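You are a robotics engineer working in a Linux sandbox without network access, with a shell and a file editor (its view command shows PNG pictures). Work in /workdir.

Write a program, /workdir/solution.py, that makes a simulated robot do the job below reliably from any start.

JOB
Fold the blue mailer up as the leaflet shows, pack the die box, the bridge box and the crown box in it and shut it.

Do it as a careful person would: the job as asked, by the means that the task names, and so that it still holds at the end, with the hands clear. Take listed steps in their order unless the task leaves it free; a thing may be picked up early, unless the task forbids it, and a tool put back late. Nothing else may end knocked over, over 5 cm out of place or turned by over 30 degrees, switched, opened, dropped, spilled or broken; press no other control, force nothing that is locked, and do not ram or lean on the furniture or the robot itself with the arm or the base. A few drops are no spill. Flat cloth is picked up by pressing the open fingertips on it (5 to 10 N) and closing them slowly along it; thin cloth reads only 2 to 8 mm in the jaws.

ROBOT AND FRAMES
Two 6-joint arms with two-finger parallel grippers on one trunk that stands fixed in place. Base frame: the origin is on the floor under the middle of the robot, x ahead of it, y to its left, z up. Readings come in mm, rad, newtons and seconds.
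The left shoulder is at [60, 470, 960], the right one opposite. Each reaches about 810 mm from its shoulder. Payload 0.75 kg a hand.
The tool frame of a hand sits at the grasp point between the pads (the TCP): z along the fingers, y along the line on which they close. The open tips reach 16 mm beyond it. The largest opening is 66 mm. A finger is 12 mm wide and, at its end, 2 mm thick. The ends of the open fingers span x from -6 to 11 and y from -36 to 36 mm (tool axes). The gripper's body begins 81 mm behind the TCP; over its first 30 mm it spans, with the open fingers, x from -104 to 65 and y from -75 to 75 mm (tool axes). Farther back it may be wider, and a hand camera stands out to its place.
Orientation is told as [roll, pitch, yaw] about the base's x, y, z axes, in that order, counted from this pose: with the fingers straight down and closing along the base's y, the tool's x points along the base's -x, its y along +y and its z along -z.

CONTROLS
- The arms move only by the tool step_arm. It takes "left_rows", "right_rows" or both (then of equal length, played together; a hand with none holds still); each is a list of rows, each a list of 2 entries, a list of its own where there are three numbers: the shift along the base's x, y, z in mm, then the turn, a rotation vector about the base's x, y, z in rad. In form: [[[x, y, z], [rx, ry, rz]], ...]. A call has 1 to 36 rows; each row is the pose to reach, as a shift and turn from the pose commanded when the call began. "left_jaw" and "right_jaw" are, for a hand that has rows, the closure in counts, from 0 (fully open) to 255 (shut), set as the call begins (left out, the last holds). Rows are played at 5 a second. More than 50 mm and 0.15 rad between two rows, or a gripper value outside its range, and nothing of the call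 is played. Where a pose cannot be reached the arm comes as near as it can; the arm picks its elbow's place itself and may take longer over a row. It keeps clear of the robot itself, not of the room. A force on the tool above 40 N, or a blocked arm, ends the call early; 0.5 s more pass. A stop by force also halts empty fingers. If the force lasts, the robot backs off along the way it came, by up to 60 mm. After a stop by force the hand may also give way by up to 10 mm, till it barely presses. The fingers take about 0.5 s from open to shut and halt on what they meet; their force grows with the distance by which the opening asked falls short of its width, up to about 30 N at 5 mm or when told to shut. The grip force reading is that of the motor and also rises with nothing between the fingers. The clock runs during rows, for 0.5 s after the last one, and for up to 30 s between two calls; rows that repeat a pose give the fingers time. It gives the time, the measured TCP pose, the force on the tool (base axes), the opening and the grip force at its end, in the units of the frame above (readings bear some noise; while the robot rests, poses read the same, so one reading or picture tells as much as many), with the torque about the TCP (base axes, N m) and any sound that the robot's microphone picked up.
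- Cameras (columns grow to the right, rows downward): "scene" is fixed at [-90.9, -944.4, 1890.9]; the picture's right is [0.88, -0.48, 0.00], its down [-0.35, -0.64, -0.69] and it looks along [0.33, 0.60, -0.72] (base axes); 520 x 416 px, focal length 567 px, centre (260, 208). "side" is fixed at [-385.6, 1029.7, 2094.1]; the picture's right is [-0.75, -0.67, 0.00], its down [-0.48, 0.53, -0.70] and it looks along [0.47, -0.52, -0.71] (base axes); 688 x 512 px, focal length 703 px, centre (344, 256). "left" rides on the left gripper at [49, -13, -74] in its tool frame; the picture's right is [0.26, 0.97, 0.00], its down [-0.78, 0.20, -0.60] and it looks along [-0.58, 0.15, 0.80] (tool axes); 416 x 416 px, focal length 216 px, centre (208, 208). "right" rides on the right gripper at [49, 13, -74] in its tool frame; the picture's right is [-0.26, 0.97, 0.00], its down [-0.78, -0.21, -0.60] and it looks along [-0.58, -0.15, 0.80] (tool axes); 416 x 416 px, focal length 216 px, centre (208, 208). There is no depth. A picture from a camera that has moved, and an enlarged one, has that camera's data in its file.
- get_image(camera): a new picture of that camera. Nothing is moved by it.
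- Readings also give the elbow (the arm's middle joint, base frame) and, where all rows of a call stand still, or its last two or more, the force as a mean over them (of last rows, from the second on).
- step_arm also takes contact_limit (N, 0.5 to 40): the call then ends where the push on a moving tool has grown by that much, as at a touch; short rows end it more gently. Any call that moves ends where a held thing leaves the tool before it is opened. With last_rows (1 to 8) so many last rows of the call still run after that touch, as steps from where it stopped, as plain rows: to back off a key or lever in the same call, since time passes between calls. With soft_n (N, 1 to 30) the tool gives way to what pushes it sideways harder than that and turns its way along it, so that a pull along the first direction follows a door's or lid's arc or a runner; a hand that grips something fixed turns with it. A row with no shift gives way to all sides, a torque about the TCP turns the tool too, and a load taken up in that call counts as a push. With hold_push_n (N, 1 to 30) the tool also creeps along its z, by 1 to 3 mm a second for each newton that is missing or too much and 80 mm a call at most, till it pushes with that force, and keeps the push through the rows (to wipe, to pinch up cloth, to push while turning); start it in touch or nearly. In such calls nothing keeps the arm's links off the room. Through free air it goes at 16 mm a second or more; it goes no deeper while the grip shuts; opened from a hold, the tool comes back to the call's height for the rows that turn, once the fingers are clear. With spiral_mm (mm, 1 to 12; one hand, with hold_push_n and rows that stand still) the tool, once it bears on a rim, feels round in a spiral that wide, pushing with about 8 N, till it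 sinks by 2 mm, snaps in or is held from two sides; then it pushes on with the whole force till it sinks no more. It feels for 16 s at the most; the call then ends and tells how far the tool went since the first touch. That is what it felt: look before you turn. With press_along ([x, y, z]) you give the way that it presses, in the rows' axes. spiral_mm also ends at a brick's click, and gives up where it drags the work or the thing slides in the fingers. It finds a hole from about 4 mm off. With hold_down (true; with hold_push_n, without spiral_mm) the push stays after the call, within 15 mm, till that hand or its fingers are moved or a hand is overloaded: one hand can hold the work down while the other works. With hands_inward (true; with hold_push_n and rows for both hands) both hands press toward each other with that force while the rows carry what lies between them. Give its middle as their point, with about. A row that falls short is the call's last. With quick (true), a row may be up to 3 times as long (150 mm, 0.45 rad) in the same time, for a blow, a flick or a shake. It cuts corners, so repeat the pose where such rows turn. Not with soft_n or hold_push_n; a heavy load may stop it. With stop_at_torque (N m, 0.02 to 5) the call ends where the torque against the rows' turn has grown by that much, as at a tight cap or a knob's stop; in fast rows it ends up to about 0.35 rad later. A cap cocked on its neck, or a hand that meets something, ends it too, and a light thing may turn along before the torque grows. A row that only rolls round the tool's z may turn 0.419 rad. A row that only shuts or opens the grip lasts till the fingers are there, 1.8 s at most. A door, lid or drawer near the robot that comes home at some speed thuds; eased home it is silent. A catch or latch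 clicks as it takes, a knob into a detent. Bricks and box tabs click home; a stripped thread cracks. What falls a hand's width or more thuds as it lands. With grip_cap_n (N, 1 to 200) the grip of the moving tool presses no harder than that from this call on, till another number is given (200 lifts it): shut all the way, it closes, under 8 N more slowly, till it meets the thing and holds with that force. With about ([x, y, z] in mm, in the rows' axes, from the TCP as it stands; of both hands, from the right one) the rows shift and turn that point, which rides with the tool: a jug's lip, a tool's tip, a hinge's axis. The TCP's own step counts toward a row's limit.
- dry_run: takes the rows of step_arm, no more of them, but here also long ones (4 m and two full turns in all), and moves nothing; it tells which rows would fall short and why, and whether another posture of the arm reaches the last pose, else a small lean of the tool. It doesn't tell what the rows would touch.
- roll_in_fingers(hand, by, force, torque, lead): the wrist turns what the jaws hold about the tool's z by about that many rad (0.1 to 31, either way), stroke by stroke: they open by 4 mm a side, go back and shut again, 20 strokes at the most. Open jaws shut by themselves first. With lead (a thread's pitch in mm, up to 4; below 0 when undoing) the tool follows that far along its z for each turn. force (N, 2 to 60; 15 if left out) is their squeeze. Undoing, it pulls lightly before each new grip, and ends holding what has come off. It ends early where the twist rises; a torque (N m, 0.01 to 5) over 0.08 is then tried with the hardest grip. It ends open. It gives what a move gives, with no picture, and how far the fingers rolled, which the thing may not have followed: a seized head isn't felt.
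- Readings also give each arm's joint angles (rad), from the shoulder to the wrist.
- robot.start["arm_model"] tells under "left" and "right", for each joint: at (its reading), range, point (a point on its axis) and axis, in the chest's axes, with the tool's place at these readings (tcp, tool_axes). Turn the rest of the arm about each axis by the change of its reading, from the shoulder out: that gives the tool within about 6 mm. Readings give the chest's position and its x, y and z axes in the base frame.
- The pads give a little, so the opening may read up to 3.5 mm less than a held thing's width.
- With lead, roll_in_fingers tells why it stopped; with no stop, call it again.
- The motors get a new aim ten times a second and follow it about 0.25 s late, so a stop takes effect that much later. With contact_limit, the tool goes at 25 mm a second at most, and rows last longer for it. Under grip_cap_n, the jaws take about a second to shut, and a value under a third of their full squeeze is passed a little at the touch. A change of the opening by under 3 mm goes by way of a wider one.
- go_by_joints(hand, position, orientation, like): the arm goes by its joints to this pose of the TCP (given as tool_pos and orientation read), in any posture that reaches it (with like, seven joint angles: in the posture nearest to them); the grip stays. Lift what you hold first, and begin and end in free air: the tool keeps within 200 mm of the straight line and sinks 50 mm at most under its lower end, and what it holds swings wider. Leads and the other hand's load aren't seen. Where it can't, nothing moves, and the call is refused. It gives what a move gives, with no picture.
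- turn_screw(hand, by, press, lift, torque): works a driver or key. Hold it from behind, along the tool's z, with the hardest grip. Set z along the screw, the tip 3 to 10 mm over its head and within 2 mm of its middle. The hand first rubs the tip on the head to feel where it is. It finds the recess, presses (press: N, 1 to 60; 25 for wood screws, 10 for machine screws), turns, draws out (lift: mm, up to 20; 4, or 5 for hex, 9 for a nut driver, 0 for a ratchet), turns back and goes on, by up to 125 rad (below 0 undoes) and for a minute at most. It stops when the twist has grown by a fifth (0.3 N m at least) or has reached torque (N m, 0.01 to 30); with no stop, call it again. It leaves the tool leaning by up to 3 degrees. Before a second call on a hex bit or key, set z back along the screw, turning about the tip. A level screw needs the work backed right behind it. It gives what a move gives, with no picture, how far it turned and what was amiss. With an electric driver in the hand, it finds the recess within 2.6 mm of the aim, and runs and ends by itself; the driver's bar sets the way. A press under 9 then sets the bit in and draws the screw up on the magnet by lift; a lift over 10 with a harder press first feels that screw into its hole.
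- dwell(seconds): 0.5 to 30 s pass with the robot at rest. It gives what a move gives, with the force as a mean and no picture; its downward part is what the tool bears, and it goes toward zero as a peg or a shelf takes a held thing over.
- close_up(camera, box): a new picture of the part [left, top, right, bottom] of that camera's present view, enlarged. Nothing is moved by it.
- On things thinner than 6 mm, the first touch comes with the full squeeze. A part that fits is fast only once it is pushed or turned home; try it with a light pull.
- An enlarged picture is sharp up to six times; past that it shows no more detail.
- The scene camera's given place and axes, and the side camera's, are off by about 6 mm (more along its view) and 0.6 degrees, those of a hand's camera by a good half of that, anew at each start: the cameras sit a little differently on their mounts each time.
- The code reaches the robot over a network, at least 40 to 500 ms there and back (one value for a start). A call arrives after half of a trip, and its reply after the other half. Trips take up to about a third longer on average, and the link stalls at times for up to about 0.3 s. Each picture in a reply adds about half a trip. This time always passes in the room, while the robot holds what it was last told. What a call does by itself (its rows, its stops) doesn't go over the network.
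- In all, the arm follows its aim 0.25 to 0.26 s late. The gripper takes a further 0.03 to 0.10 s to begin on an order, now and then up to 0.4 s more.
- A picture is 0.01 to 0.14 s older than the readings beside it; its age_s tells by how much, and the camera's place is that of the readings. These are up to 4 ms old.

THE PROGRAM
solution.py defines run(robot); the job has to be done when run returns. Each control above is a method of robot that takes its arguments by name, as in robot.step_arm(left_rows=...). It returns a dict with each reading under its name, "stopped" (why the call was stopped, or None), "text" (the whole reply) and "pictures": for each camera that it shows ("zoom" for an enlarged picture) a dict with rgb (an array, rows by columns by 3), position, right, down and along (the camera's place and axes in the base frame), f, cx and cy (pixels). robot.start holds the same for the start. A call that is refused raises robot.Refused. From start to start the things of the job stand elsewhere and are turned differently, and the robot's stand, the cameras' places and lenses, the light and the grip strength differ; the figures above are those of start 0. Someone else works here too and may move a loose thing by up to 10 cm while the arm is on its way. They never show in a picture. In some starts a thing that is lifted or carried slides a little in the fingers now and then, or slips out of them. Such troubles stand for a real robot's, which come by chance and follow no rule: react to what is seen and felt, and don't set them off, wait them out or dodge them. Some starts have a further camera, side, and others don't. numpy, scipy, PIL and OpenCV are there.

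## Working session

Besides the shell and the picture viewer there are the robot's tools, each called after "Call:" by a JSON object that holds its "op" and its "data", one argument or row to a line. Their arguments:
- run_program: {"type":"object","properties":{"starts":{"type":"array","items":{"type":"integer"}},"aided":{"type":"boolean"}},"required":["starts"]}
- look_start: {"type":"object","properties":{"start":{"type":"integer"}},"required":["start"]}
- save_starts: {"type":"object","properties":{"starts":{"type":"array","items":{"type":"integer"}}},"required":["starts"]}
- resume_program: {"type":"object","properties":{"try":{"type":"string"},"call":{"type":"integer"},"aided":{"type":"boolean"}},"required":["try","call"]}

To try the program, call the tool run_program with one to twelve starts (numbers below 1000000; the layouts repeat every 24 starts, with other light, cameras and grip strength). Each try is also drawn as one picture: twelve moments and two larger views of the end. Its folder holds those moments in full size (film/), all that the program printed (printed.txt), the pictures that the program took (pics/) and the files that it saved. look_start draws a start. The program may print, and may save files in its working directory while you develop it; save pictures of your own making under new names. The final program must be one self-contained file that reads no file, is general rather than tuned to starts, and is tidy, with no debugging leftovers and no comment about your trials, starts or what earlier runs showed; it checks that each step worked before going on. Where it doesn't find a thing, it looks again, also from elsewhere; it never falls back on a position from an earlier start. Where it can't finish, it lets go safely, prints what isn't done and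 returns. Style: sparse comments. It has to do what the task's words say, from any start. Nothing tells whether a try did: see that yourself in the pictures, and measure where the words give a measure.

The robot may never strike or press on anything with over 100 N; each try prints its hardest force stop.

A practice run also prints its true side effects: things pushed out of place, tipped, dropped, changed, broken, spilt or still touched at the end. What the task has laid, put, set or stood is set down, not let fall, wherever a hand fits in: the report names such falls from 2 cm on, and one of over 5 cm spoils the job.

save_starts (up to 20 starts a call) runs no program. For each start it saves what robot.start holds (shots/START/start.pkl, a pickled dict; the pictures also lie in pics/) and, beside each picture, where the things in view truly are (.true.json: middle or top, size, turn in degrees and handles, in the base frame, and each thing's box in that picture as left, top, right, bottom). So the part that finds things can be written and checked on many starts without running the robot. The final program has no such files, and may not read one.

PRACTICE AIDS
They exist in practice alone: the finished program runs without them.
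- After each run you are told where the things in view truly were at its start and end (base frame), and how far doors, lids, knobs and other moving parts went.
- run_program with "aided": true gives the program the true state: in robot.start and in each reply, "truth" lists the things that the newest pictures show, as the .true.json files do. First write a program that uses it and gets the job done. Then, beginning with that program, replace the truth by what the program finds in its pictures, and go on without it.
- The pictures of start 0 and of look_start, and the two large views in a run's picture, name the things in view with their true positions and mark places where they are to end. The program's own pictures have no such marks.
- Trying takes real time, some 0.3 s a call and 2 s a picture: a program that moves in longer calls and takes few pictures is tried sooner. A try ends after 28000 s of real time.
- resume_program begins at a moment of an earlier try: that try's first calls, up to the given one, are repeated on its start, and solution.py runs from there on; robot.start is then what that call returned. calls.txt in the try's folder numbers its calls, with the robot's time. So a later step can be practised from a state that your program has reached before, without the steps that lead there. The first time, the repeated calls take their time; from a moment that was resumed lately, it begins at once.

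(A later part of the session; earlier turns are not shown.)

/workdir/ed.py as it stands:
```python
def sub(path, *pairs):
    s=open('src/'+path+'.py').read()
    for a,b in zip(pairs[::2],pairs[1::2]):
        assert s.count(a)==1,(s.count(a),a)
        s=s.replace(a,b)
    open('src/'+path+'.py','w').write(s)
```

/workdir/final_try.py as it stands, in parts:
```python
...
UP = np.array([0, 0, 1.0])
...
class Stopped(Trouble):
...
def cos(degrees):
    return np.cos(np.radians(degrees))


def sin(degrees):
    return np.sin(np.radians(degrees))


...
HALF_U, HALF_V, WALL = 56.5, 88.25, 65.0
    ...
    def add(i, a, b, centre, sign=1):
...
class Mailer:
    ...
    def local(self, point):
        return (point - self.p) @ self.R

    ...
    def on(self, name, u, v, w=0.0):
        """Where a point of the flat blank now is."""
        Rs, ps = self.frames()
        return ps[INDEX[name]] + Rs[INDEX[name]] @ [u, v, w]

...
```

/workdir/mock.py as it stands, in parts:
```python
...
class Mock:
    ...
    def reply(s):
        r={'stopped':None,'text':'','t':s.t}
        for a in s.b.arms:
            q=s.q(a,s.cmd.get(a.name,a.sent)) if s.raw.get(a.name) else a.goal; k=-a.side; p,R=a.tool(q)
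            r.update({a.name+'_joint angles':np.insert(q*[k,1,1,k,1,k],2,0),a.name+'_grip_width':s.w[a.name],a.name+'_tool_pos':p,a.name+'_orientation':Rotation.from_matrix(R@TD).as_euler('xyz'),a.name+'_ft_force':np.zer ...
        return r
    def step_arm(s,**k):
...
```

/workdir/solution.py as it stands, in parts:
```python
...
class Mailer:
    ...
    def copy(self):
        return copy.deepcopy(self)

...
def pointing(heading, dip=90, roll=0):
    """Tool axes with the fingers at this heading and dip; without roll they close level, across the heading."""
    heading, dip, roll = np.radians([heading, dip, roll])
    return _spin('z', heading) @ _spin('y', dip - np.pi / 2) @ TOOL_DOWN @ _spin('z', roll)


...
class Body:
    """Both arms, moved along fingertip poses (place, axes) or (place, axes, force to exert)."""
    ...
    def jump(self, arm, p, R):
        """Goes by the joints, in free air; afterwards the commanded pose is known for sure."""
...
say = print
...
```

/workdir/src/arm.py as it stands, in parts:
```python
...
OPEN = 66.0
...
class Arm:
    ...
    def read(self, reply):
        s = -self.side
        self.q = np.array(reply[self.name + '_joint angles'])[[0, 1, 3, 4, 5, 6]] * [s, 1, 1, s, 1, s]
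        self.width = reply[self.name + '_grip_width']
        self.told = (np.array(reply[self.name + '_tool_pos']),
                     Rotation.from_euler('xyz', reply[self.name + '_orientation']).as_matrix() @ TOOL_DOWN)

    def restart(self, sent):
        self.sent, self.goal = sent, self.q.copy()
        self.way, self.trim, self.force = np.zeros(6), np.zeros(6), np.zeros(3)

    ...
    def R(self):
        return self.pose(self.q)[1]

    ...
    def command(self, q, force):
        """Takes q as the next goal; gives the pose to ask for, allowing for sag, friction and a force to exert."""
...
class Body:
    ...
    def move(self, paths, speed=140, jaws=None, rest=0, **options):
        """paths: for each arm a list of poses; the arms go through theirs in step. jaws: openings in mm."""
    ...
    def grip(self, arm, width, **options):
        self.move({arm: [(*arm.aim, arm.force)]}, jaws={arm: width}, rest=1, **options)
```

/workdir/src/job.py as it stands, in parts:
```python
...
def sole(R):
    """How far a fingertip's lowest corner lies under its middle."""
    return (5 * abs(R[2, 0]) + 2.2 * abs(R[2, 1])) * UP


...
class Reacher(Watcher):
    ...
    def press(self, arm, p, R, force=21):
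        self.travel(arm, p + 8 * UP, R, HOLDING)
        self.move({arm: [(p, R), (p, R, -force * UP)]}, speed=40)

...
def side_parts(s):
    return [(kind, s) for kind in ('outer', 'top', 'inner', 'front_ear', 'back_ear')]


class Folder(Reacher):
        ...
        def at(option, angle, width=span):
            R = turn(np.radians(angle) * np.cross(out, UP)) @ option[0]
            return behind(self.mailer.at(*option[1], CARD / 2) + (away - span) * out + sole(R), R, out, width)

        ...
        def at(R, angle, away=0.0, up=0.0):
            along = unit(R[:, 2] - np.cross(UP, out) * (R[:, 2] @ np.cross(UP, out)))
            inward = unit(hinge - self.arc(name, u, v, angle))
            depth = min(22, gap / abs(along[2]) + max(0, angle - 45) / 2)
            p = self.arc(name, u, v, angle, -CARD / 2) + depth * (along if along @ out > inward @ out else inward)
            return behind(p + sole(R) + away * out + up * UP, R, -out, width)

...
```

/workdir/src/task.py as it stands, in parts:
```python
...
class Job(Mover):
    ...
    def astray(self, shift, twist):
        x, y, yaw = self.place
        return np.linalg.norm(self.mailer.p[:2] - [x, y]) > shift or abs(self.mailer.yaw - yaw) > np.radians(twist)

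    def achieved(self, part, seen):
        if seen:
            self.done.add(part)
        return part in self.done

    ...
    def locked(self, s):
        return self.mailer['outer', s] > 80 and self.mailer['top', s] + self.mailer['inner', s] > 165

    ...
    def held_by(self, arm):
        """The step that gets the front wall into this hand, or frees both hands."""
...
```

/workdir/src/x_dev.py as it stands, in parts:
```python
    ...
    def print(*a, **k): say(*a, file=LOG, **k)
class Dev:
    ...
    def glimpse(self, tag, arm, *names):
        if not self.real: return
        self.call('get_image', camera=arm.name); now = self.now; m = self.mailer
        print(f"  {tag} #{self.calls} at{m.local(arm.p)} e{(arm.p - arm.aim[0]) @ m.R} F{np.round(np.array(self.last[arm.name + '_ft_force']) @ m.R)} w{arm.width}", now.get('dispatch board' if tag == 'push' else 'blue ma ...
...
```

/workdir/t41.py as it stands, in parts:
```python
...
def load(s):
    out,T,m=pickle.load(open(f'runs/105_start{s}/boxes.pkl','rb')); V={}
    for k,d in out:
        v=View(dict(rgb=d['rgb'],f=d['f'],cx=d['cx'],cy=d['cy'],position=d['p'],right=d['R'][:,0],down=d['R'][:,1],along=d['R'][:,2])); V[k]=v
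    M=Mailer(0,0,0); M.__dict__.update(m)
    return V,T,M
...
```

View /workdir/runs/114_start17/z49_look.png

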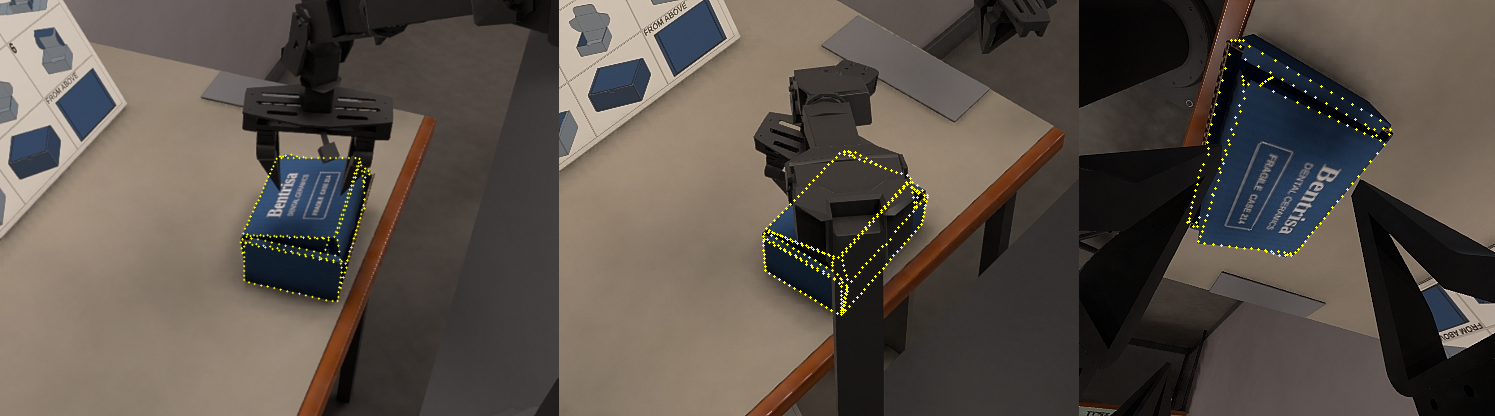

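```bash
cd /workdir && python - <<'EOF'
import pickle,glob
for s,ks in ((17,(46,47,48,49,50)),(11,(39,40,41,42,43,45)),(13,(39,40)),(22,(37,))):
    for k in ks:
        d=pickle.load(open(f'/workdir/runs/114_start{s}/v{k}.pkl','rb')); T=d['truth']
        m=T.get('blue mailer')
        import numpy as np
        if not m: continue
        y=np.radians(m['yaw']+90); R=np.array([[np.cos(y),np.sin(y)],[-np.sin(y),np.cos(y)]])
        print(s,k,m['centre'],m['yaw'],m.get('tilt'),[(n,(R@(np.array(t['centre'][:2])-m['centre'][:2])).round(1).tolist(),t['centre'][2],round(t['yaw']-m['yaw']-90),t['tilt']) for n,t in T.items() if n.endswith('box')], {n[12:]:t['now'] for n,t in T.items() if 'now' in t and ('wall' in n)} if k in (49,42,40) else '')
EOF
```

```text
17 46 [366.0, 135.0, 742.0] -85.0 0 [('die box', [-1.9, 47.3], 753.0, -88, 0), ('bridge box', [24.5, -30.2], 752.0, 91, 0), ('crown box', [-18.7, -30.5], 752.0, 91, 0)] 
17 47 [369.0, 131.0, 742.0] -86.0 0 [('die box', [-0.6, 48.2], 753.0, -89, 0), ('bridge box', [24.0, -29.7], 752.0, 90, 0), ('crown box', [-19.1, -28.7], 752.0, 90, 0)] 
17 48 [367.0, 132.0, 741.0] -84.0 0 [('die box', [-2.0, 47.5], 753.0, -88, 0), ('bridge box', [24.9, -30.8], 752.0, 91, 0), ('crown box', [-18.3, -30.3], 752.0, 91, 0)] 
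17 49 [369.0, 131.0, 741.0] -85.0 0 [('die box', [-0.8, 48.3], 753.0, -88, 0), ('bridge box', [24.5, -30.2], 752.0, 90, 0), ('crown box', [-18.7, -30.5], 752.0, 91, 0)] {'left wall top': 84.1, 'left inner wall': 95.3, 'left outer wall': 89.5, 'front wall': 83.7, 'back wall': 83.6, 'right wall top': 85.8}
17 50 [372.0, 127.0, 741.0] -86.0 0 [('die box', [-1.7, 47.2], 753.0, -88, 0), ('bridge box', [24.0, -29.7], 752.0, 91, 0), ('crown box', [-19.1, -29.7], 752.0, 91, 0)] 
11 39 [355.0, 133.0, 741.0] -86.0 0 [('die box', [4.4, 48.8], 753.0, -90, 0), ('bridge box', [26.3, -25.9], 752.0, -89, 0), ('crown box', [-16.6, -22.9], 752.0, 1, 0)] 
11 40 [358.0, 131.0, 742.0] -88.0 0 [('die box', [4.7, 48.9], 753.0, -89, 0), ('bridge box', [26.1, -25.9], 752.0, -89, 0), ('crown box', [-15.8, -23.5], 752.0, 1, 0)] {'right wall top': 86.9, 'right inner wall': 92.4, 'front wall': 83.7, 'right outer wall': 89.5, 'left wall top': 86.4, 'back wall': 83.6}
11 41 [353.0, 124.0, 741.0] -82.0 0 [('die box', [4.1, 50.9], 753.0, -89, 0), ('bridge box', [25.8, -24.8], 752.0, -89, 0), ('crown box', [-16.2, -22.0], 752.0, 1, 0)] 
11 42 [354.0, 125.0, 741.0] -82.0 0 [('die box', [5.1, 50.8], 753.0, -90, 0), ('bridge box', [25.8, -24.8], 752.0, -89, 0), ('crown box', [-16.2, -22.0], 752.0, 1, 0)] {'left wall top': 86.4, 'left inner wall': 93.0, 'left outer wall': 89.5, 'front wall': 83.8, 'back wall': 83.7}
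11 43 [356.0, 128.0, 741.0] -83.0 0 [('die box', [4.1, 49.9], 753.0, -90, 0), ('bridge box', [25.1, -25.2], 752.0, -89, 0), ('crown box', [-16.9, -23.1], 752.0, 1, 0)] 
11 45 [370.0, 132.0, 741.0] -82.0 0 [('die box', [4.4, 52.9], 753.0, -90, 0), ('bridge box', [25.7, -25.8], 752.0, -89, 0), ('crown box', [-17.3, -22.8], 752.0, 1, 0)] 
13 39 [363.0, 121.0, 741.0] -83.0 0 [('die box', [3.4, 43.9], 753.0, -89, 0), ('bridge box', [26.9, -27.5], 752.0, -90, 0), ('crown box', [-19.2, -24.8], 752.0, 0, 0)] 
13 40 [363.0, 121.0, 741.0] -84.0 0 [('die box', [3.7, 44.9], 753.0, -88, 0), ('bridge box', [28.3, -27.1], 752.0, -89, 0), ('crown box', [-18.6, -24.2], 752.0, 1, 0)] {'left wall top': 85.9, 'left inner wall': 93.4, 'left outer wall': 89.5, 'front wall': 83.9, 'back wall': 83.9, 'right wall top': 87.8}
22 37 [361.0, 132.0, 741.0] -84.0 0 [('die box', [2.5, 43.0], 753.0, -90, 0), ('bridge box', [24.1, -28.7], 752.0, -89, 0), ('crown box', [-19.7, -25.1], 752.0, -1, 0)] 
```

```bash
cd /workdir && python - <<'EOF'
import pickle,glob,re
import numpy as np
for s in (10,11,13,16,17,18,20,22,23,24):
    L=open(f'runs/114_start{s}/log.txt').read()
    print(s, re.findall(r'grasp (\(.*?\)) seat (\(.*?\)) slant (\d+)',L), [x for x in re.findall(r'set #\d+ at\[(.*?)\] e',L)])
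    last=None
    for f in sorted(glob.glob(f'runs/114_start{s}/v*.pkl')):
        d=pickle.load(open(f,'rb')); T=d['truth']
        m=T.get('blue mailer')
        if not m: continue
        y=np.radians(m['yaw']+90); R=np.array([[np.cos(y),np.sin(y)],[-np.sin(y),np.cos(y)]])
        b={n[0]:(R@(np.array(t['centre'][:2])-m['centre'][:2])).round(0).tolist() for n,t in T.items() if n.endswith('box') and t['centre'][2]<756}
        b={k:v for k,v in b.items() if abs(v[0])<56 and abs(v[1])<85}
        if b and (last is None or len(b)>len(last) or any(abs(b[k][1]-last.get(k,b[k])[1])>3 for k in b)): print('    ',f[-7:-4],b); last=b
EOF
```

```text
10 [('(180, -8, 0)', '(8, 12)', '12'), ('(0, -20, 0)', '(20, 12)', '12'), ('(0, -16, 0)', '(8, 3)', '9')] [' 3.2 34.5  9.4', ' 26.8 -28.   14.5', '-13.8 -24.2  12.9']
     v36 {'d': [1.0, 33.0]}
     v37 {'d': [3.0, 40.0], 'b': [27.0, -30.0]}
     v38 {'d': [3.0, 40.0], 'b': [28.0, -30.0], 'c': [-13.0, -25.0]}
     v46 {'d': [-1.0, 44.0], 'b': [25.0, -30.0], 'c': [-16.0, -26.0]}
11 [('(0, -8, 0)', '(8, 12)', '12'), ('(0, -20, 0)', '(24, 12)', '13'), ('(270, 0, 0)', '(0, 3)', '3')] [' 2.5 35.8  9.4', ' 25.3 -26.7  15.9', '-17.9 -24.4   4.4']
     v32 {'d': [5.0, 37.0]}
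     v33 {'d': [6.0, 49.0], 'b': [25.0, -26.0]}
     v34 {'d': [5.0, 49.0], 'b': [25.0, -27.0], 'c': [-17.0, -24.0]}
     v44 {'d': [5.0, 53.0], 'b': [26.0, -26.0], 'c': [-17.0, -23.0]}
13 [('(180, -16, 8)', '(16, 12)', '12'), ('(180, -24, 0)', '(24, 12)', '12'), ('(90, 0, 0)', '(0, 3)', '3')] [' 2.8 35.5 15.3', ' 28.3 -26.8  16.2', '-19.4 -25.    4.8']
     v30 {'d': [2.0, 35.0]}
     v31 {'d': [3.0, 44.0], 'b': [28.0, -28.0]}
     v32 {'d': [4.0, 45.0], 'b': [28.0, -28.0], 'c': [-18.0, -25.0]}
16 [('(0, -20, 0)', '(16, 12)', '13'), ('(0, -24, 0)', '(24, 12)', '12'), ('(0, 0, 0)', '(0, 3)', '3')] [' 2.4 34.7 13.3', ' 27.4 -28.9  14.9', '-14.1 -24.5  15.7']
     v28 {'d': [2.0, 33.0]}
     v29 {'d': [3.0, 42.0], 'b': [25.0, -31.0]}
     v32 {'d': [3.0, 42.0], 'b': [26.0, -29.0], 'c': [-15.0, -26.0]}
17 [('(180, -12, 0)', '(12, 12)', '12'), ('(0, -20, 0)', '(24, 12)', '13'), ('(0, -8, 0)', '(8, 3)', '3')] [' 2.1 36.5 10.2', ' 26.9 -31.1  13.1', '-18.9 -29.7   3.6']
     v39 {'d': [-0.0, 37.0]}
     v40 {'d': [-2.0, 48.0], 'b': [25.0, -30.0]}
     v41 {'d': [-1.0, 48.0], 'b': [24.0, -31.0], 'c': [-19.0, -29.0]}
18 [('(180, -12, 0)', '(12, 12)', '12'), ('(0, -24, 0)', '(24, 12)', '12'), ('(0, -4, 0)', '(4, 3)', '3')] [' 4.6 35.3 10.5', ' 28.7 -24.8  18. ', '-19.2 -25.1   5.7']
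     v32 {'d': [3.0, 35.0]}
     v33 {'d': [5.0, 43.0], 'b': [32.0, -26.0]}
     v34 {'d': [5.0, 43.0], 'b': [33.0, -26.0], 'c': [-16.0, -25.0]}
20 [('(180, -8, 0)', '(8, 12)', '12'), ('(0, -20, 0)', '(20, 12)', '12'), ('(180, 0, 0)', '(0, 3)', '3')] [' 2.7 34.6  8.6', ' 28.5 -25.6  17.3', '-17.  -24.1   5.4']
     v36 {'d': [2.0, 34.0]}
     v37 {'d': [4.0, 41.0], 'b': [28.0, -28.0]}
     v38 {'d': [5.0, 41.0], 'b': [29.0, -28.0], 'c': [-17.0, -25.0]}
22 [('(0, -8, 0)', '(8, 12)', '12'), ('(0, -20, 0)', '(24, 12)', '13'), ('(270, -4, 0)', '(4, 3)', '3')] [' 1.8 37.9 13.1', ' 26.4 -26.5  15.9', '-18.  -24.8   7.3']
     v28 {'d': [4.0, 38.0]}
     v29 {'d': [5.0, 43.0], 'b': [26.0, -28.0]}
     v30 {'d': [4.0, 43.0], 'b': [25.0, -28.0], 'c': [-19.0, -24.0]}
23 [('(180, -8, 0)', '(8, 12)', '12'), ('(0, -20, 0)', '(24, 12)', '13'), ('(0, 0, 0)', '(0, 3)', '3')] [' 1.1 34.   9.9', ' 27.3 -29.6  14.1', '-15.7 -25.    5.7']
     v30 {'d': [4.0, 35.0]}
     v31 {'d': [5.0, 44.0], 'b': [26.0, -32.0]}
     v32 {'d': [4.0, 44.0], 'b': [24.0, -32.0], 'c': [-16.0, -25.0]}
24 [('(0, -36, 0)', '(20, 15)', '22'), ('(0, -32, -4)', '(28, 12)', '13'), ('(90, 0, 0)', '(0, 3)', '3')] [' 7.  31.6 17.5', ' 28.8 -26.   21.2', '-16.8 -26.7   4. ']
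     v33 {'d': [8.0, 32.0]}
     v34 {'d': [8.0, 38.0], 'b': [27.0, -27.0]}
     v35 {'d': [9.0, 40.0], 'b': [29.0, -27.0], 'c': [-14.0, -25.0]}
```

```bash
cd /workdir && cat src/e49.py; cat mk.py; cat > src/e53.py <<'EOF'
def run(robot):
    b = Body(robot); arm = b.right
    def raw(rows, **o):
        r = robot.step_arm(right_rows=[[list(map(float, x)), [0, 0, 0]] for x in rows], **o); arm.read(r)
        return r
    def cycle(tag):
        out = [arm.told[0].copy()]
        raw([(0, 0, 0)] * 2); out.append(arm.told[0].copy())
        raw([(0, 0, 20), (0, 0, 40), (0, 0, 40)]); out.append(arm.told[0] - [0, 0, 40])
        raw([(0, 0, 20), (0, 0, 40), (0, 0, 40)]); out.append(arm.told[0] - [0, 0, 80])
        raw([(0, 0, -20), (0, 0, -40), (0, 0, -40)]); out.append(arm.told[0] - [0, 0, 40])
        say(tag, out[0], [np.round(o - out[0], 1).tolist() for o in out[1:]])
    R = pointing(60, 85)
    for kind in ('none', 'contact', 'force', 'contact', 'force'):
        p = np.array([360., -20, 850]) if kind != 'force' else np.array([300., -230, 800])
        b.jump(arm, p, R); say('commanded', arm.sent[0])
        if kind == 'contact':
            r = raw([(0, 0, 5 * k) for k in (1, 2, 3, 2, 1, 0, -1, -2, -3)], contact_limit=0.5); say(r['stopped'], r.get('heard'), list(r)[:30] if kind == 'none' else '')
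        if kind == 'force':
            r = raw([(0, 0, -6 * k) for k in range(1, 25)]); say(r['stopped'], r['right_ft_force'])
        cycle(kind)
EOF
python mk.py e53 && tail -3 solution.py
```

```text
class X(Dev, Job): pass
def run(robot):
    import traceback, time
    b = X(robot) if BLOB is None else X.__new__(X).restore(robot, BLOB)
    try:
        if BLOB is None: b.prepare()
        b.work(); say('DONE', b.calls, round(time.process_time()), {k: n for k, n in b.tries.items() if n > 1})
    except Exception as e:
        print(traceback.format_exc()); say('FAILED', b.calls, repr(e), {k: n for k, n in b.tries.items() if n > 1})
    b.finish()
import sys,base64,zlib,os
# mk.py exp [state.pkl] : builds solution.py for an experiment
parts=[p for p in ['head','model','vision','arm','calib','eyes','boxes','job','pack','board','task'] if os.path.exists(f'src/{p}.py')]
s=''.join(open(f'src/{p}.py').read().rstrip('\n')+'\n\n\n' for p in parts+['x_dev',sys.argv[1]])
if len(sys.argv)>2: s+='BLOB = %r\n'%base64.b64encode(zlib.compress(open(sys.argv[2],'rb').read())).decode()
else: s+='BLOB = None\n'
open('solution.py','w').write(s); compile(s,'s','exec')


BLOB = None
```

Call:
{"op": "run_program", "data": {
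  "starts": [22],
  "aided": true
}}

```text
start 22: the program ran to its end; ended at 49 s after 29 calls; force stops 2, the hardest at 54 N; side effects: none; picture: runs/115_start22/film.png
truly, at the start (base frame, mm): blue mailer middle [374.0, 163.0, 741.0], turned -80.0 degrees; die box middle [587.0, -188.0, 755.0], turned -87.0 degrees; blue mailer inside top [378.0, 164.0, 743.0], turned -80.0 degrees; bridge box middle [502.0, -183.0, 754.0], turned -94.0 degrees; crown box middle [422.0, -178.0, 754.0], turned -100.0 degrees; blue mailer front wall middle [286.0, 148.0, 741.0], turned to 0.0 degrees (shut 90.0, open 0.0); blue mailer right front ear middle [306.0, 40.0, 741.0], turned to -0.0 degrees (shut 90.0, open 0.0); blue mailer right outer wall middle [395.0, 44.0, 741.0], turned to -0.0 degrees (shut 90.0, open 0.0); blue mailer right wall top middle [401.0, 9.0, 741.0], turned to 0.0 degrees (shut 90.0, open 0.0); blue mailer back wall middle [461.0, 179.0, 741.0], turned to 0.0 degrees (shut 90.0, open 0.0); blue mailer left front ear middle [268.0, 256.0, 741.0], turned to -0.0 degrees (shut 90.0, open 0.0); blue mailer right back ear middle [479.0, 70.0, 741.0], turned to 0.0 degrees (shut 90.0, open 0.0); blue mailer left outer wall middle [353.0, 282.0, 741.0], turned to -0.0 degrees (shut 90.0, open 0.0); blue mailer right inner wall middle [407.0, -26.0, 741.0], turned to 0.0 degrees (shut 90.0, open 0.0); blue mailer left wall top middle [346.0, 318.0, 741.0], turned to 0.0 degrees (shut 90.0, open 0.0); blue mailer left back ear middle [441.0, 287.0, 741.0], turned to 0.0 degrees (shut 90.0, open 0.0)
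truly, at the end (base frame, mm): blue mailer middle [374.0, 163.0, 741.0], turned -80.0 degrees; die box middle [587.0, -188.0, 755.0], turned -87.0 degrees; blue mailer inside top [378.0, 164.0, 743.0], turned -80.0 degrees; bridge box middle [502.0, -183.0, 754.0], turned -94.0 degrees; crown box middle [422.0, -178.0, 754.0], turned -100.0 degrees; dispatch board middle [507.0, -183.0, 742.0], turned -93.0 degrees; blue mailer right inner wall middle [407.0, -26.0, 741.0], turned to 0.0 degrees (shut 90.0, open 0.0); blue mailer right wall top middle [401.0, 9.0, 741.0], turned to 0.0 degrees (shut 90.0, open 0.0); blue mailer right front ear middle [306.0, 40.0, 741.0], turned to -0.0 degrees (shut 90.0, open 0.0); blue mailer right outer wall middle [395.0, 44.0, 741.0], turned to -0.0 degrees (shut 90.0, open 0.0); blue mailer front wall middle [286.0, 148.0, 741.0], turned to 0.0 degrees (shut 90.0, open 0.0); blue mailer back wall middle [461.0, 179.0, 741.0], turned to 0.0 degrees (shut 90.0, open 0.0); blue mailer left front ear middle [268.0, 256.0, 741.0], turned to -0.0 degrees (shut 90.0, open 0.0); blue mailer right back ear middle [479.0, 70.0, 741.0], turned to 0.0 degrees (shut 90.0, open 0.0); blue mailer left outer wall middle [353.0, 282.0, 741.0], turned to -0.0 degrees (shut 90.0, open 0.0); blue mailer left wall top middle [346.0, 318.0, 741.0], turned to 0.0 degrees (shut 90.0, open 0.0)
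truly, parts that move: blue mailer front wall turns from 90 (shut) to 0 (open) degrees: 0 at the start, 0 to 0 on the way, 0 at the end; blue mailer right front ear turns from 90 (shut) to 0 (open) degrees: -0 at the start, -0 to -0 on the way, -0 at the end; blue mailer right outer wall turns from 90 (shut) to 0 (open) degrees: -0 at the start, -0 to -0 on the way, -0 at the end; blue mailer right wall top turns from 90 (shut) to 0 (open) degrees: 0 at the start, 0 to 0 on the way, 0 at the end; blue mailer back wall turns from 90 (shut) to 0 (open) degrees: 0 at the start, 0 to 0 on the way, 0 at the end; blue mailer left front ear turns from 90 (shut) to 0 (open) degrees: -0 at the start, -0 to -0 on the way, -0 at the end; blue mailer right back ear turns from 90 (shut) to 0 (open) degrees: 0 at the start, 0 to 0 on the way, 0 at the end; blue mailer left outer wall turns from 90 (shut) to 0 (open) degrees: -0 at the start, -0 to -0 on the way, -0 at the end
commanded [360.9 -18.4 866.2]
none [359.4 -25.7 856.4] [[0.4, 0.5, 0.0], [-0.4, -0.2, -14.2], [0.8, 1.4, -14.9], [2.3, 4.4, 2.4]]
commanded [360.9 -18.4 866.2]
stopped in row 2 (right hand): the force on the tool changed by as much as was asked; the commanded pose now lies on the row's line, as far along as the tool got None 
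contact [360.8 -22.  860.9] [[-0.2, -0.3, 0.0], [-1.9, -3.0, -12.2], [-1.0, -1.3, -11.5], [-0.1, 0.5, 2.6]]
commanded [ 300.9 -228.4  816.2]
stopped in row 14 (right hand): the force on the tool passed its limit at 52 N (the readings are from after the stop); the commanded pose is now the measured one [0.6, -1.5, 4.2]
force [ 299.5 -228.3  756.8] [[0.0, 0.0, 0.1], [-2.8, -3.0, -6.0], [-3.1, -3.4, -6.9], [2.8, 1.9, 2.5]]
commanded [360.9 -18.4 866.2]
stopped in row 3 (right hand): the force on the tool changed by as much as was asked; the commanded pose now lies on the row's line, as far along as the tool got None 
contact [359.9 -23.3 859.1] [[0.0, 0.1, 0.0], [-1.0, -1.5, -13.7], [0.2, 0.3, -15.2], [1.8, 2.9, 1.2]]
commanded [ 300.9 -228.4  816.2]
stopped in row 14 (right hand): the force on the tool passed its limit at 54 N (the readings are from after the stop); the commanded pose is now the measured one [1.4, -0.7, 4.2]
force [ 299.6 -227.8  756.8] [[0.0, 0.0, 0.1], [-3.0, -3.4, -5.5], [-2.6, -2.9, -6.8], [2.3, 1.8, 3.2]]
```

```bash
cd /workdir && cp -r src src_ctx18
python - <<'EOF'
from ed import sub
sub('arm', """                for arm in poses:
                    arm.restart(arm.told)
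                raise""", """                for arm in poses:
                    arm.restart(arm.told)
                    arm.sent = arm.command(arm.q, arm.force)
                raise""",
"""        self.robot = robot
""", """        self.robot, self.clicks = robot, 0
""",
"""        if 'left_tool_pos' in reply:
""", """        self.clicks += reply.get('text', '').count('click')
        if 'left_tool_pos' in reply:
""")
sub('pack', "SEATS = {'die box': (4, 37), 'bridge box': (28, -30), 'crown box': (-17, -25)}",
 "# Staggered, so that the fingers round one box miss the others, and clear of where the wings and the tuck flap go.\nSEATS = {'die box': (19, 33), 'bridge box': (-26, -30), 'crown box': (24, -28)}")
EOF
grep -n "def tool" -A4 src/arm.py | head; cat mockall.py; sed -n 1,60p mock.py
```

```text
81:    def tool(self, q):
82-        _, wrist, R = self.chain(q)
83-        return wrist + R[:, 2] * self.HAND, R
84-
85-    def pose(self, q):
import sys
src_=open('mock.py').read().replace("G['run'](robot)\n","").replace("G['run'](robot)","")
exec(src_); L_=pickle.load(open('layouts.pkl','rb'))
import base64,zlib
BLOB=base64.b64encode(zlib.compress(open('runs/105_start0/state_cal.pkl','rb').read()))
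for s in [int(a) for a in sys.argv[1:]] or range(24):
    robot.__init__(); b=G['X'].__new__(G['X']).restore(robot,BLOB); l=L_[s]; b.peek=lambda *a,**k:0
    for a in b.arms: a.offset=a.offset*float(os.environ.get('OFF',0)); a.restart(a.tool(a.q))
    b.mailer=G['Mailer'](*l['mailer'][:2],np.radians(l['mailer'][2]))
    b.blocks={k:G['Block'](k,(*c,740 if k=='board' else 745),np.radians(y)) for k,(c,y) in l['blocks'].items()}
    buf=io.StringIO()
    with contextlib.redirect_stdout(buf):
        try:
            b.lay_out(*l['bounds'][::2]); exec(os.environ.get('X','')); b.work(); res='ok'
        except Exception as e:
            res=repr(e)
            if not isinstance(e,G['Trouble']): import traceback; traceback.print_exc()
    t=buf.getvalue(); open(f'mock{s}.txt','w').write(t)
    last='';w={}
    for line in t.split('\n'):
        if line[:1].isalpha(): last=line
        if 'MOCK' in line: w.setdefault(last[:28],set()).add(' '.join(line.split()[3:7])[:30])
    [w.pop(k,0) for k in ('shut the lid','lock the left side','lock the right side','bring the mailer to the boxe')]
    print(s,res,round(robot.t),{k:n for k,n in b.tries.items() if (n>1 or 'board' in k) and 'inner' not in k and 'let go' not in k and 'steady' not in k},{k:list(v)[:2] for k,v in w.items()},flush=True)
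# kinematic mock: python mock.py  -> runs solution.py with a perfect robot; reports limits, keep-outs, hand clearances
import numpy as np, pickle, sys, os, io, contextlib
src=open('solution.py').read(); G={'__name__':'sol'}; exec(compile(src,'solution.py','exec'),G)
from scipy.spatial.transform import Rotation
turn=G['turn']; TD=G['TOOL_DOWN']
def hand_points(w):
    P=[]
    for s in (1,-1):
        for z in (0,10,20,35,50,68):
            for x in (-1,0,1):
                for y in (w/2+.1*z, w/2+2.2+.43*z): P.append((x*(5+.345*z),s*y,-z))
    for y in np.linspace(-78,78,7):
        for x in (-22,22):
            for z in (97,127): P.append((x,y,-z))
    for y in (-20,20):
        for z in (82,110): P.append((62,y,-z))
        for z in (116,161):
            for x in (-58,-108): P.append((x,y,-z))
    for z in (160,200,240):
        for x in (-30,30):
            for y in (-30,30): P.append((x,y,-z))
    return np.array(P,float)
class Mock:
    class Refused(Exception): pass
    def __init__(s): s.start=pickle.load(open('shots/22/start.pkl','rb')); s.t=0; s.b=None; s.cmd={}; s.w={'left':66,'right':66}; s.said=set(); s.forced={}
    def warn(s,k,m):
        key=(k,s.b.calls)
        if key not in s.said: s.said.add(key); print('   MOCK call',s.b.calls+1,m)
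    def q(s,arm,pose):
        return arm.joints(pose[0]+pose[1]@G['TIP'],pose[1])+arm.offset
    def check(s):
        pts={}
        for a in s.b.arms:
            q=a.goal if a.force.any() or s.forced.get(a.name) else s.q(a,s.cmd.get(a.name,a.sent)); p,R=a.pose(q); pts[a]=P=p+hand_points(s.w[a.name])@R.T
            if (q<a.LOW-.04).any() or (q>a.HIGH+.04).any(): s.warn('lim'+a.name,f'{a.name} joint limit {q.round(2)}')
            pr,Rr=a.tool(q); Pr=pr+(hand_points(66)+G['TIP'])@Rr.T
            if ((Pr[:,0]<205)&(Pr[:,2]<848)).any(): s.warn('plat'+a.name,f'{a.name} platform {p.round()}')
            n=len(hand_points(0))-(7*4+12+12)
            if P[n:,2].min()<742: s.warn('tab'+a.name,f'{a.name} body on table {P[n:,2].min():.0f}')
            m=s.b.mailer; Rs,ps=m.frames()
            for i,name in enumerate(G['NAMES']):
                l=(P[n:]-ps[i])@Rs[i]
                if ((abs(l[:,2])<5)&G['_inside'](i,l[:,:2],5)).any(): s.warn('hit'+a.name+str(name),f'{a.name} body near {name}')
        d=np.linalg.norm(pts[s.b.left][:,None]-pts[s.b.right],axis=2).min()
        if d<22: s.warn('hands',f'hands {d:.0f} apart')
    def reply(s):
        r={'stopped':None,'text':'','t':s.t}
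        for a in s.b.arms:
            q=s.q(a,s.cmd.get(a.name,a.sent)) if s.raw.get(a.name) else a.goal; k=-a.side; p,R=a.tool(q)
            r.update({a.name+'_joint angles':np.insert(q*[k,1,1,k,1,k],2,0),a.name+'_grip_width':s.w[a.name],a.name+'_tool_pos':p,a.name+'_orientation':Rotation.from_matrix(R@TD).as_euler('xyz'),a.name+'_ft_force':np.zeros(3),a.name+'_ft_torque':np.zeros(3),a.name+'_grasp_force':0})
        return r
    def step_arm(s,**k):
        s.raw={}; base={a.name:a.sent for a in s.b.arms}
        for n in s.w:
            if k.get('grip_cap_n',200)==14 and n+'_jaw' in k: s.w[n]=15+float(np.interp(k[n+'_jaw'],[0,40,80,160,200,240,255],[66,56,45,25,14,4,1.8]))
            elif k.get(n+'_jaw')==255 and getattr(s,'size',0) and s.w[n]>60: s.w[n]=s.size-1; s.size=0
            elif n+'_jaw' in k: s.w[n]=float(np.interp(k[n+"_jaw"],[0,40,80,160,200,240,255],[66,56,45,25,14,4,1.8]))
        for i in range(max(len(k.get(n+'_rows',[])) for n in s.w)):
            for n in s.w:
                if n+'_rows' in k: d,r=k[n+'_rows'][i]; s.cmd[n]=(base[n][0]+d,turn(r)@base[n][1])
```

```bash
cd /workdir && python - <<'EOF'
from ed import sub
sub('job',
"""        self.guesses = []

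    def other""", """        self.guesses, self.presses, self.headroom = [], 0, {1: 0, -1: 0}

    def other""",
"""        ending = [(35, 75, 18, OPEN), (45, 71, 18, 50), (48, 52, 11, 50), (47, 34, 6, 50), (27, 24, 0, 30), (18.5, 11, 0, 30)]
""", """        ending = [(35, 75, 18, OPEN), (45, 71, 18, 50), (48, 52, 11, 50), (47, 34, 6, 50), (27, 24, 0, 30),
                  (18.5, 11.5 + self.headroom[s], 0, 30)]
""",
"""        p, R = arm.aim
        self.guesses = [dict(zip(names, angles)) for angles in ((90, 79, 101), (51, 48, 65))]
        with contextlib.suppress(Stopped):
            self.grip(arm, 17)
""", """        p, R = arm.aim
        self.presses = 0
        with contextlib.suppress(Stopped):
            self.grip(arm, 17)
""",
"""        self.glimpse('slid', arm, *names)
        self.move({arm: [(arm.p, R)]})
""", """        self.glimpse('slid', arm, *names)
        if arm.width < 11:
            self.headroom[s] = np.clip(self.mailer.local(arm.p)[2] - 2, 0, 4)
        self.move({arm: [(arm.p, R)]})
""",
"""        self.glimpse('left', arm, *names)
        return self.guesses[0]
""", """        self.glimpse('left', arm, *names)
        return self.stands_or_springs(s)

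    def stands_or_springs(self, s):
        \"\"\"Till both its tabs have clicked, a side may spring open again.\"\"\"
        states = [(90, 83, 97)] + [(51, 48, 65)] * (self.clicks < 2)
        self.guesses = [dict(zip(side_parts(s), angles)) for angles in states]
        return self.guesses[0]
""",
"""            p = m.at(-6, 85 * s, WALL + 3) + sole(R)
""", """            p = m.at((-6, -28, 20)[self.presses % 3], 85 * s, WALL + 3) + sole(R)
""",
"""        self.done.add(('pressed', s))
        return {('top', s): 86, ('inner', s): 94}
""", """        self.presses += 1
        return self.stands_or_springs(s)
""",
"""        self.move({arm: [(*on, -4 * UP), (*on, -12 * UP)]}, speed=20)
        self.holder = arm
""", """        self.move({arm: [(*on, -4 * UP), (*on, -19 * UP)]}, speed=20)
        self.glimpse('pinned', arm, 'lid', 'back')
        self.holder = arm
""",
"""        self.press(arm, m.at(-25, 0, WALL) + sole(R), R, 6)
""", """        height = max(WALL, m.local(m.on('lid', 210, 0))[2] - 6)
        self.press(arm, m.at(-25, 0, height) + sole(R), R, 7)
""")
sub('task',
"""        return self.mailer['outer', s] > 80 and self.mailer['top', s] + self.mailer['inner', s] > 165

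    def fasten(self, s):
        self.fast.update({(kind, s): angle for kind, angle in
                          dict(outer=89.5, top=85, inner=95, front_ear=89.5, back_ear=89.5).items()})
""", """        return self.clicks >= 2 or self.mailer['outer', s] > 80

    def fastened(self, part, s):
        \"\"\"Whether a side has been pressed home: its tabs have clicked, or it has stood three presses.\"\"\"
        if part not in self.done and self.locked(s) and self.presses >= (1 if self.clicks >= 2 else 3):
            self.done.add(part)
            self.fast.update(zip(side_parts(s), (89.5, 85, 95, 89.5, 89.5)))
            self.clicks = self.presses = 0
        return part in self.done
""",
"""        if self.achieved('left side', ('pressed', 1) in self.done and self.locked(1)):
            return self.fasten(1)
""", """        if self.fastened('left side', 1):
            return
""",
"""        if self.achieved('right side', ('pressed', -1) in self.done and self.locked(-1)):
            self.fast.update(front=84, back=84)
            return self.fasten(-1)
""", """        if self.fastened('right side', -1):
            return self.fast.update(front=84, back=84)
""",
"m['lid'] + m['back'] > 168", "m['lid'] + m['back'] > 174",
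"""        if m['tuck'] < 30:
            return self.held_by(self.left) or ('fold the tuck flap', self.fold_tuck, self.right)
        for arm in self.right, self.left:
            if m['wing', arm.side] < 82:
""", """        if m['tuck'] < 30 and m['lid'] < 20:
            return self.held_by(self.left) or ('fold the tuck flap', self.fold_tuck, self.right)
        for arm in self.right, self.left:
            if m['wing', arm.side] < 82 and m['lid'] < 20:
""",
"""        if self.astray(25, 10) and self.tries['bring the mailer back into place'] < 2:
""", """        if self.astray(25, 10) and m['lid'] < 20 and self.tries['bring the mailer back into place'] < 2:
""")
sub('x_dev', "self.guesses = []; d.pop('things', 0)", "self.guesses, self.presses, self.clicks, self.headroom = [], 0, 0, {1: 0, -1: 0}; d.pop('things', 0)")
EOF
sed -n 60,120p mock.py; python mk.py e49 && time python mockall.py 2>&1 | cut -c1-250; grep -h "grasp (" mock*.txt | awk '{print}' | paste - - - | sed 's/ \+/ /g' | cut -c1-200
```

```text
                if n+'_rows' in k: d,r=k[n+'_rows'][i]; s.cmd[n]=(base[n][0]+d,turn(r)@base[n][1])
            s.check(); s.t+=.2
        s.forced={a.name:a.force.any() for a in s.b.arms}; s.t+=.8; return s.reply()
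    def go_by_joints(s,hand,position,orientation,like):
        s.cmd[hand]=(np.array(position),Rotation.from_euler('xyz',orientation).as_matrix()@TD); s.raw={hand:1}; s.t+=3; return s.reply()
    def get_image(s,camera): return {}
    def dwell(s,seconds): s.raw={}; s.t+=seconds; return s.reply()
robot=Mock()
restore=G['Dev'].restore
def r2(self,rb,blob):
    restore(self,rb,blob); robot.b=self; robot.w={a.name:a.width for a in self.arms}; return self
G['Dev'].restore=r2
def peek(self,tag,*a,expect=None,**k):
    for n,v in (expect or {}).items(): self.mailer[n]=v
    print('  peek',tag,'t',round(robot.t))
G['Dev'].probing=False; G['Dev'].peek=peek; G['Dev'].store=lambda *a:None; G['Dev'].snap=lambda *a,**k:None
def look(self,arm,moved=None,*a,**k):
    self.mailer=self.mailer.folded(moved or {}); self.guesses=[]
    if arm: self.ease_off(self.other(arm)); self.overlook(arm)
    print('  look t',round(robot.t)); return self.mailer
G['Dev'].look=look
def notice(self,name,views,near,radius):
    if name not in self.blocks: self.blocks[name]=G['Block'](name,self.mailer.at(*G['SEATS'][name],1.5),self.mailer.yaw+np.pi/2)
    return self.blocks[name]
G['Dev'].notice=notice; G['Dev'].follow_board=lambda *a:None; G['Dev'].hand_view=G['Dev'].fixed_view=lambda *a:None
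pick=G['Packer'].pick
def pk(self,arm,name):
    robot.size=self.blocks[name].size[0]
    try: return pick(self,arm,name)
    finally: robot.size=0
G['Packer'].pick=pk
G['run'](robot)
0 ok 962 {'push the board aside': 2, 'press the left side home': 3, 'press the right side home': 3, 'push the board back': 2} {'fold the front wall': ['hands 18 apart'], 'fold the right back ear': ['hands 20 apart']}
1 ok 921 {'push the board aside': 1, 'press the left side home': 3, 'press the right side home': 3} {'fold the front wall': ['hands 18 apart'], 'fold the right back ear': ['hands 20 apart']}
2 ok 878 {'push the board aside': 1, 'press the left side home': 3, 'press the right side home': 3} {'fold the front wall': ['hands 18 apart']}
3 ok 1037 {'push the board aside': 2, 'press the left side home': 3, 'press the right side home': 3, 'push the board back': 4} {'fold the front wall': ['hands 18 apart'], 'fold the right back ear': ['hands 20 apart'], 'pack the die box': ['right plat
4 ok 868 {'press the left side home': 3, 'press the right side home': 3} {'fold the front wall': ['hands 18 apart']}
5 ok 884 {'fold the front wall': 2, 'press the left side home': 3, 'press the right side home': 3} {'fold the front wall': ['hands 18 apart'], 'fold the right back ear': ['hands 20 apart']}
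6 ok 994 {'push the board aside': 4, 'press the left side home': 3, 'press the right side home': 3, 'push the board back': 1} {'fold the front wall': ['hands 18 apart'], 'fold the right back ear': ['hands 20 apart'], 'pack the crown box': ['right pla
7 ok 903 {'push the board aside': 1, 'press the left side home': 3, 'press the right side home': 3, 'push the board back': 1} {'fold the front wall': ['hands 18 apart'], 'fold the right back ear': ['hands 20 apart']}
8 ok 882 {'press the left side home': 3, 'press the right side home': 3} {'fold the front wall': ['hands 18 apart']}
9 ok 869 {'press the left side home': 3, 'press the right side home': 3} {'fold the front wall': ['hands 18 apart']}
10 ok 865 {'press the left side home': 3, 'press the right side home': 3} {'fold the front wall': ['hands 18 apart']}
11 ok 857 {'press the left side home': 3, 'press the right side home': 3} {'fold the front wall': ['hands 18 apart']}
12 ok 856 {'press the left side home': 3, 'press the right side home': 3} {'fold the front wall': ['hands 18 apart']}
13 ok 908 {'push the board aside': 1, 'press the left side home': 3, 'press the right side home': 3} {'fold the front wall': ['hands 18 apart']}
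14 ok 904 {'push the board aside': 1, 'press the left side home': 3, 'press the right side home': 3, 'push the board back': 1} {'fold the front wall': ['hands 18 apart'], 'fold the right back ear': ['hands 20 apart']}
15 ok 878 {'push the board aside': 1, 'press the left side home': 3, 'press the right side home': 3} {'fold the front wall': ['hands 18 apart']}
16 ok 859 {'press the left side home': 3, 'press the right side home': 3} {'fold the front wall': ['hands 18 apart']}
17 ok 881 {'push the board aside': 1, 'press the left side home': 3, 'press the right side home': 3} {'fold the front wall': ['hands 18 apart'], 'fold the right back ear': ['hands 20 apart']}
18 ok 863 {'press the left side home': 3, 'press the right side home': 3} {'fold the front wall': ['hands 18 apart'], 'fold the right back ear': ['hands 20 apart']}
19 ok 1035 {'push the board aside': 3, 'press the left side home': 3, 'press the right side home': 3, 'push the board back': 3} {'fold the front wall': ['hands 18 apart']}
20 ok 878 {'push the board aside': 1, 'press the left side home': 3, 'press the right side home': 3} {'fold the front wall': ['hands 18 apart']}
21 ok 996 {'push the board aside': 2, 'press the left side home': 3, 'press the right side home': 3, 'push the board back': 2} {'fold the front wall': ['hands 18 apart'], 'pack the crown box': ['right platform [ 357.']}
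22 ok 858 {'press the left side home': 3, 'press the right side home': 3} {'fold the front wall': ['hands 18 apart']}
23 ok 880 {'push the board aside': 1, 'press the left side home': 3, 'press the right side home': 3} {'fold the front wall': ['hands 18 apart']}
 grasp (0, 36, 0) seat (16, 12) slant 53	 grasp (0, 8, 0) seat (4, 8) slant 14	 grasp (180, -16, 0) seat (16, 8) slant 8
 grasp (180, -12, 0) seat (16, 12) slant 13	 grasp (0, -4, 0) seat (4, 8) slant 8	 grasp (0, -16, 0) seat (16, 8) slant 8
 grasp (180, -12, 0) seat (16, 12) slant 13	 grasp (0, -8, 0) seat (4, 8) slant 9	 grasp (0, -16, 0) seat (16, 8) slant 8
 grasp (180, -16, 0) seat (16, 12) slant 12	 grasp (180, -4, 0) seat (4, 8) slant 8	 grasp (180, -16, 0) seat (16, 8) slant 8
 grasp (180, -16, 0) seat (16, 12) slant 12	 grasp (180, -4, 0) seat (4, 8) slant 8	 grasp (180, -16, 0) seat (16, 8) slant 8
 grasp (180, -16, 8) seat (16, 12) slant 12	 grasp (180, -8, 0) seat (4, 8) slant 9	 grasp (90, -16, 0) seat (16, 8) slant 8
 grasp (180, -16, 0) seat (16, 12) slant 12	 grasp (0, -4, 0) seat (4, 8) slant 8	 grasp (0, -16, 0) seat (16, 8) slant 8
 grasp (180, -16, 0) seat (16, 12) slant 12	 grasp (0, -4, 0) seat (4, 8) slant 8	 grasp (0, -16, 0) seat (16, 8) slant 8
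 grasp (180, -16, 0) seat (16, 12) slant 12	 grasp (180, -4, 0) seat (4, 8) slant 8	 grasp (180, -16, 0) seat (16, 8) slant 8
 grasp (180, -16, 0) seat (16, 12) slant 12	 grasp (0, -4, 0) seat (4, 8) slant 8	 grasp (0, -16, 0) seat (16, 8) slant 8
 grasp (180, -16, 0) seat (16, 12) slant 12	 grasp (0, -4, 0) seat (4, 8) slant 8	 grasp (0, -16, 0) seat (16, 8) slant 8
 grasp (180, -32, 0) seat (24, 12) slant 14	 grasp (180, -8, 0) seat (4, 8) slant 9	 grasp (270, -16, 0) seat (16, 8) slant 8
 grasp (0, -16, 0) seat (16, 12) slant 12	 grasp (180, -4, 0) seat (4, 8) slant 8	 grasp (180, -16, 0) seat (16, 8) slant 8
 grasp (0, -8, 0) seat (16, 12) slant 14	 grasp (180, -4, 0) seat (4, 8) slant 8	 grasp (180, -16, 0) seat (16, 8) slant 8
 grasp (180, -8, 0) seat (16, 12) slant 14	 grasp (0, -12, 0) seat (4, 8) slant 11	 grasp (0, -36, 0) seat (32, 8) slant 9
 grasp (180, -16, 0) seat (16, 12) slant 12	 grasp (180, -4, 0) seat (4, 8) slant 8	 grasp (180, -16, 0) seat (16, 8) slant 8
 grasp (180, -16, 0) seat (16, 12) slant 12	 grasp (0, -4, 0) seat (4, 8) slant 8	 grasp (0, -16, 0) seat (16, 8) slant 8
 grasp (180, -36, -4) seat (32, 15) slant 16	 grasp (180, -12, 0) seat (4, 8) slant 11	 grasp (270, -16, 0) seat (16, 8) slant 8
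 grasp (0, 0, 0) seat (16, 12) slant 20	 grasp (0, -4, 0) seat (4, 8) slant 8	 grasp (180, -16, 0) seat (16, 8) slant 8
 grasp (180, -28, 0) seat (24, 12) slant 13	 grasp (0, 0, 0) seat (4, 8) slant 9	 grasp (90, -16, 0) seat (16, 8) slant 8
 grasp (0, -16, 0) seat (16, 12) slant 12	 grasp (0, -12, 0) seat (4, 8) slant 11	 grasp (90, -36, 4) seat (32, 8) slant 9
 grasp (180, -20, 0) seat (20, 12) slant 12	 grasp (180, -4, 0) seat (4, 8) slant 8	 grasp (180, -16, 0) seat (16, 8) slant 8
 grasp (180, -16, 0) seat (16, 12) slant 12	 grasp (0, -4, 0) seat (4, 8) slant 8	 grasp (90, -16, 0) seat (16, 8) slant 8
 grasp (0, -4, 0) seat (16, 12) slant 17	 grasp (0, -4, 0) seat (4, 8) slant 8	 grasp (180, -16, 0) seat (16, 8) slant 8
real	7m24.944s
user	7m19.145s
sys	0m5.891s
```

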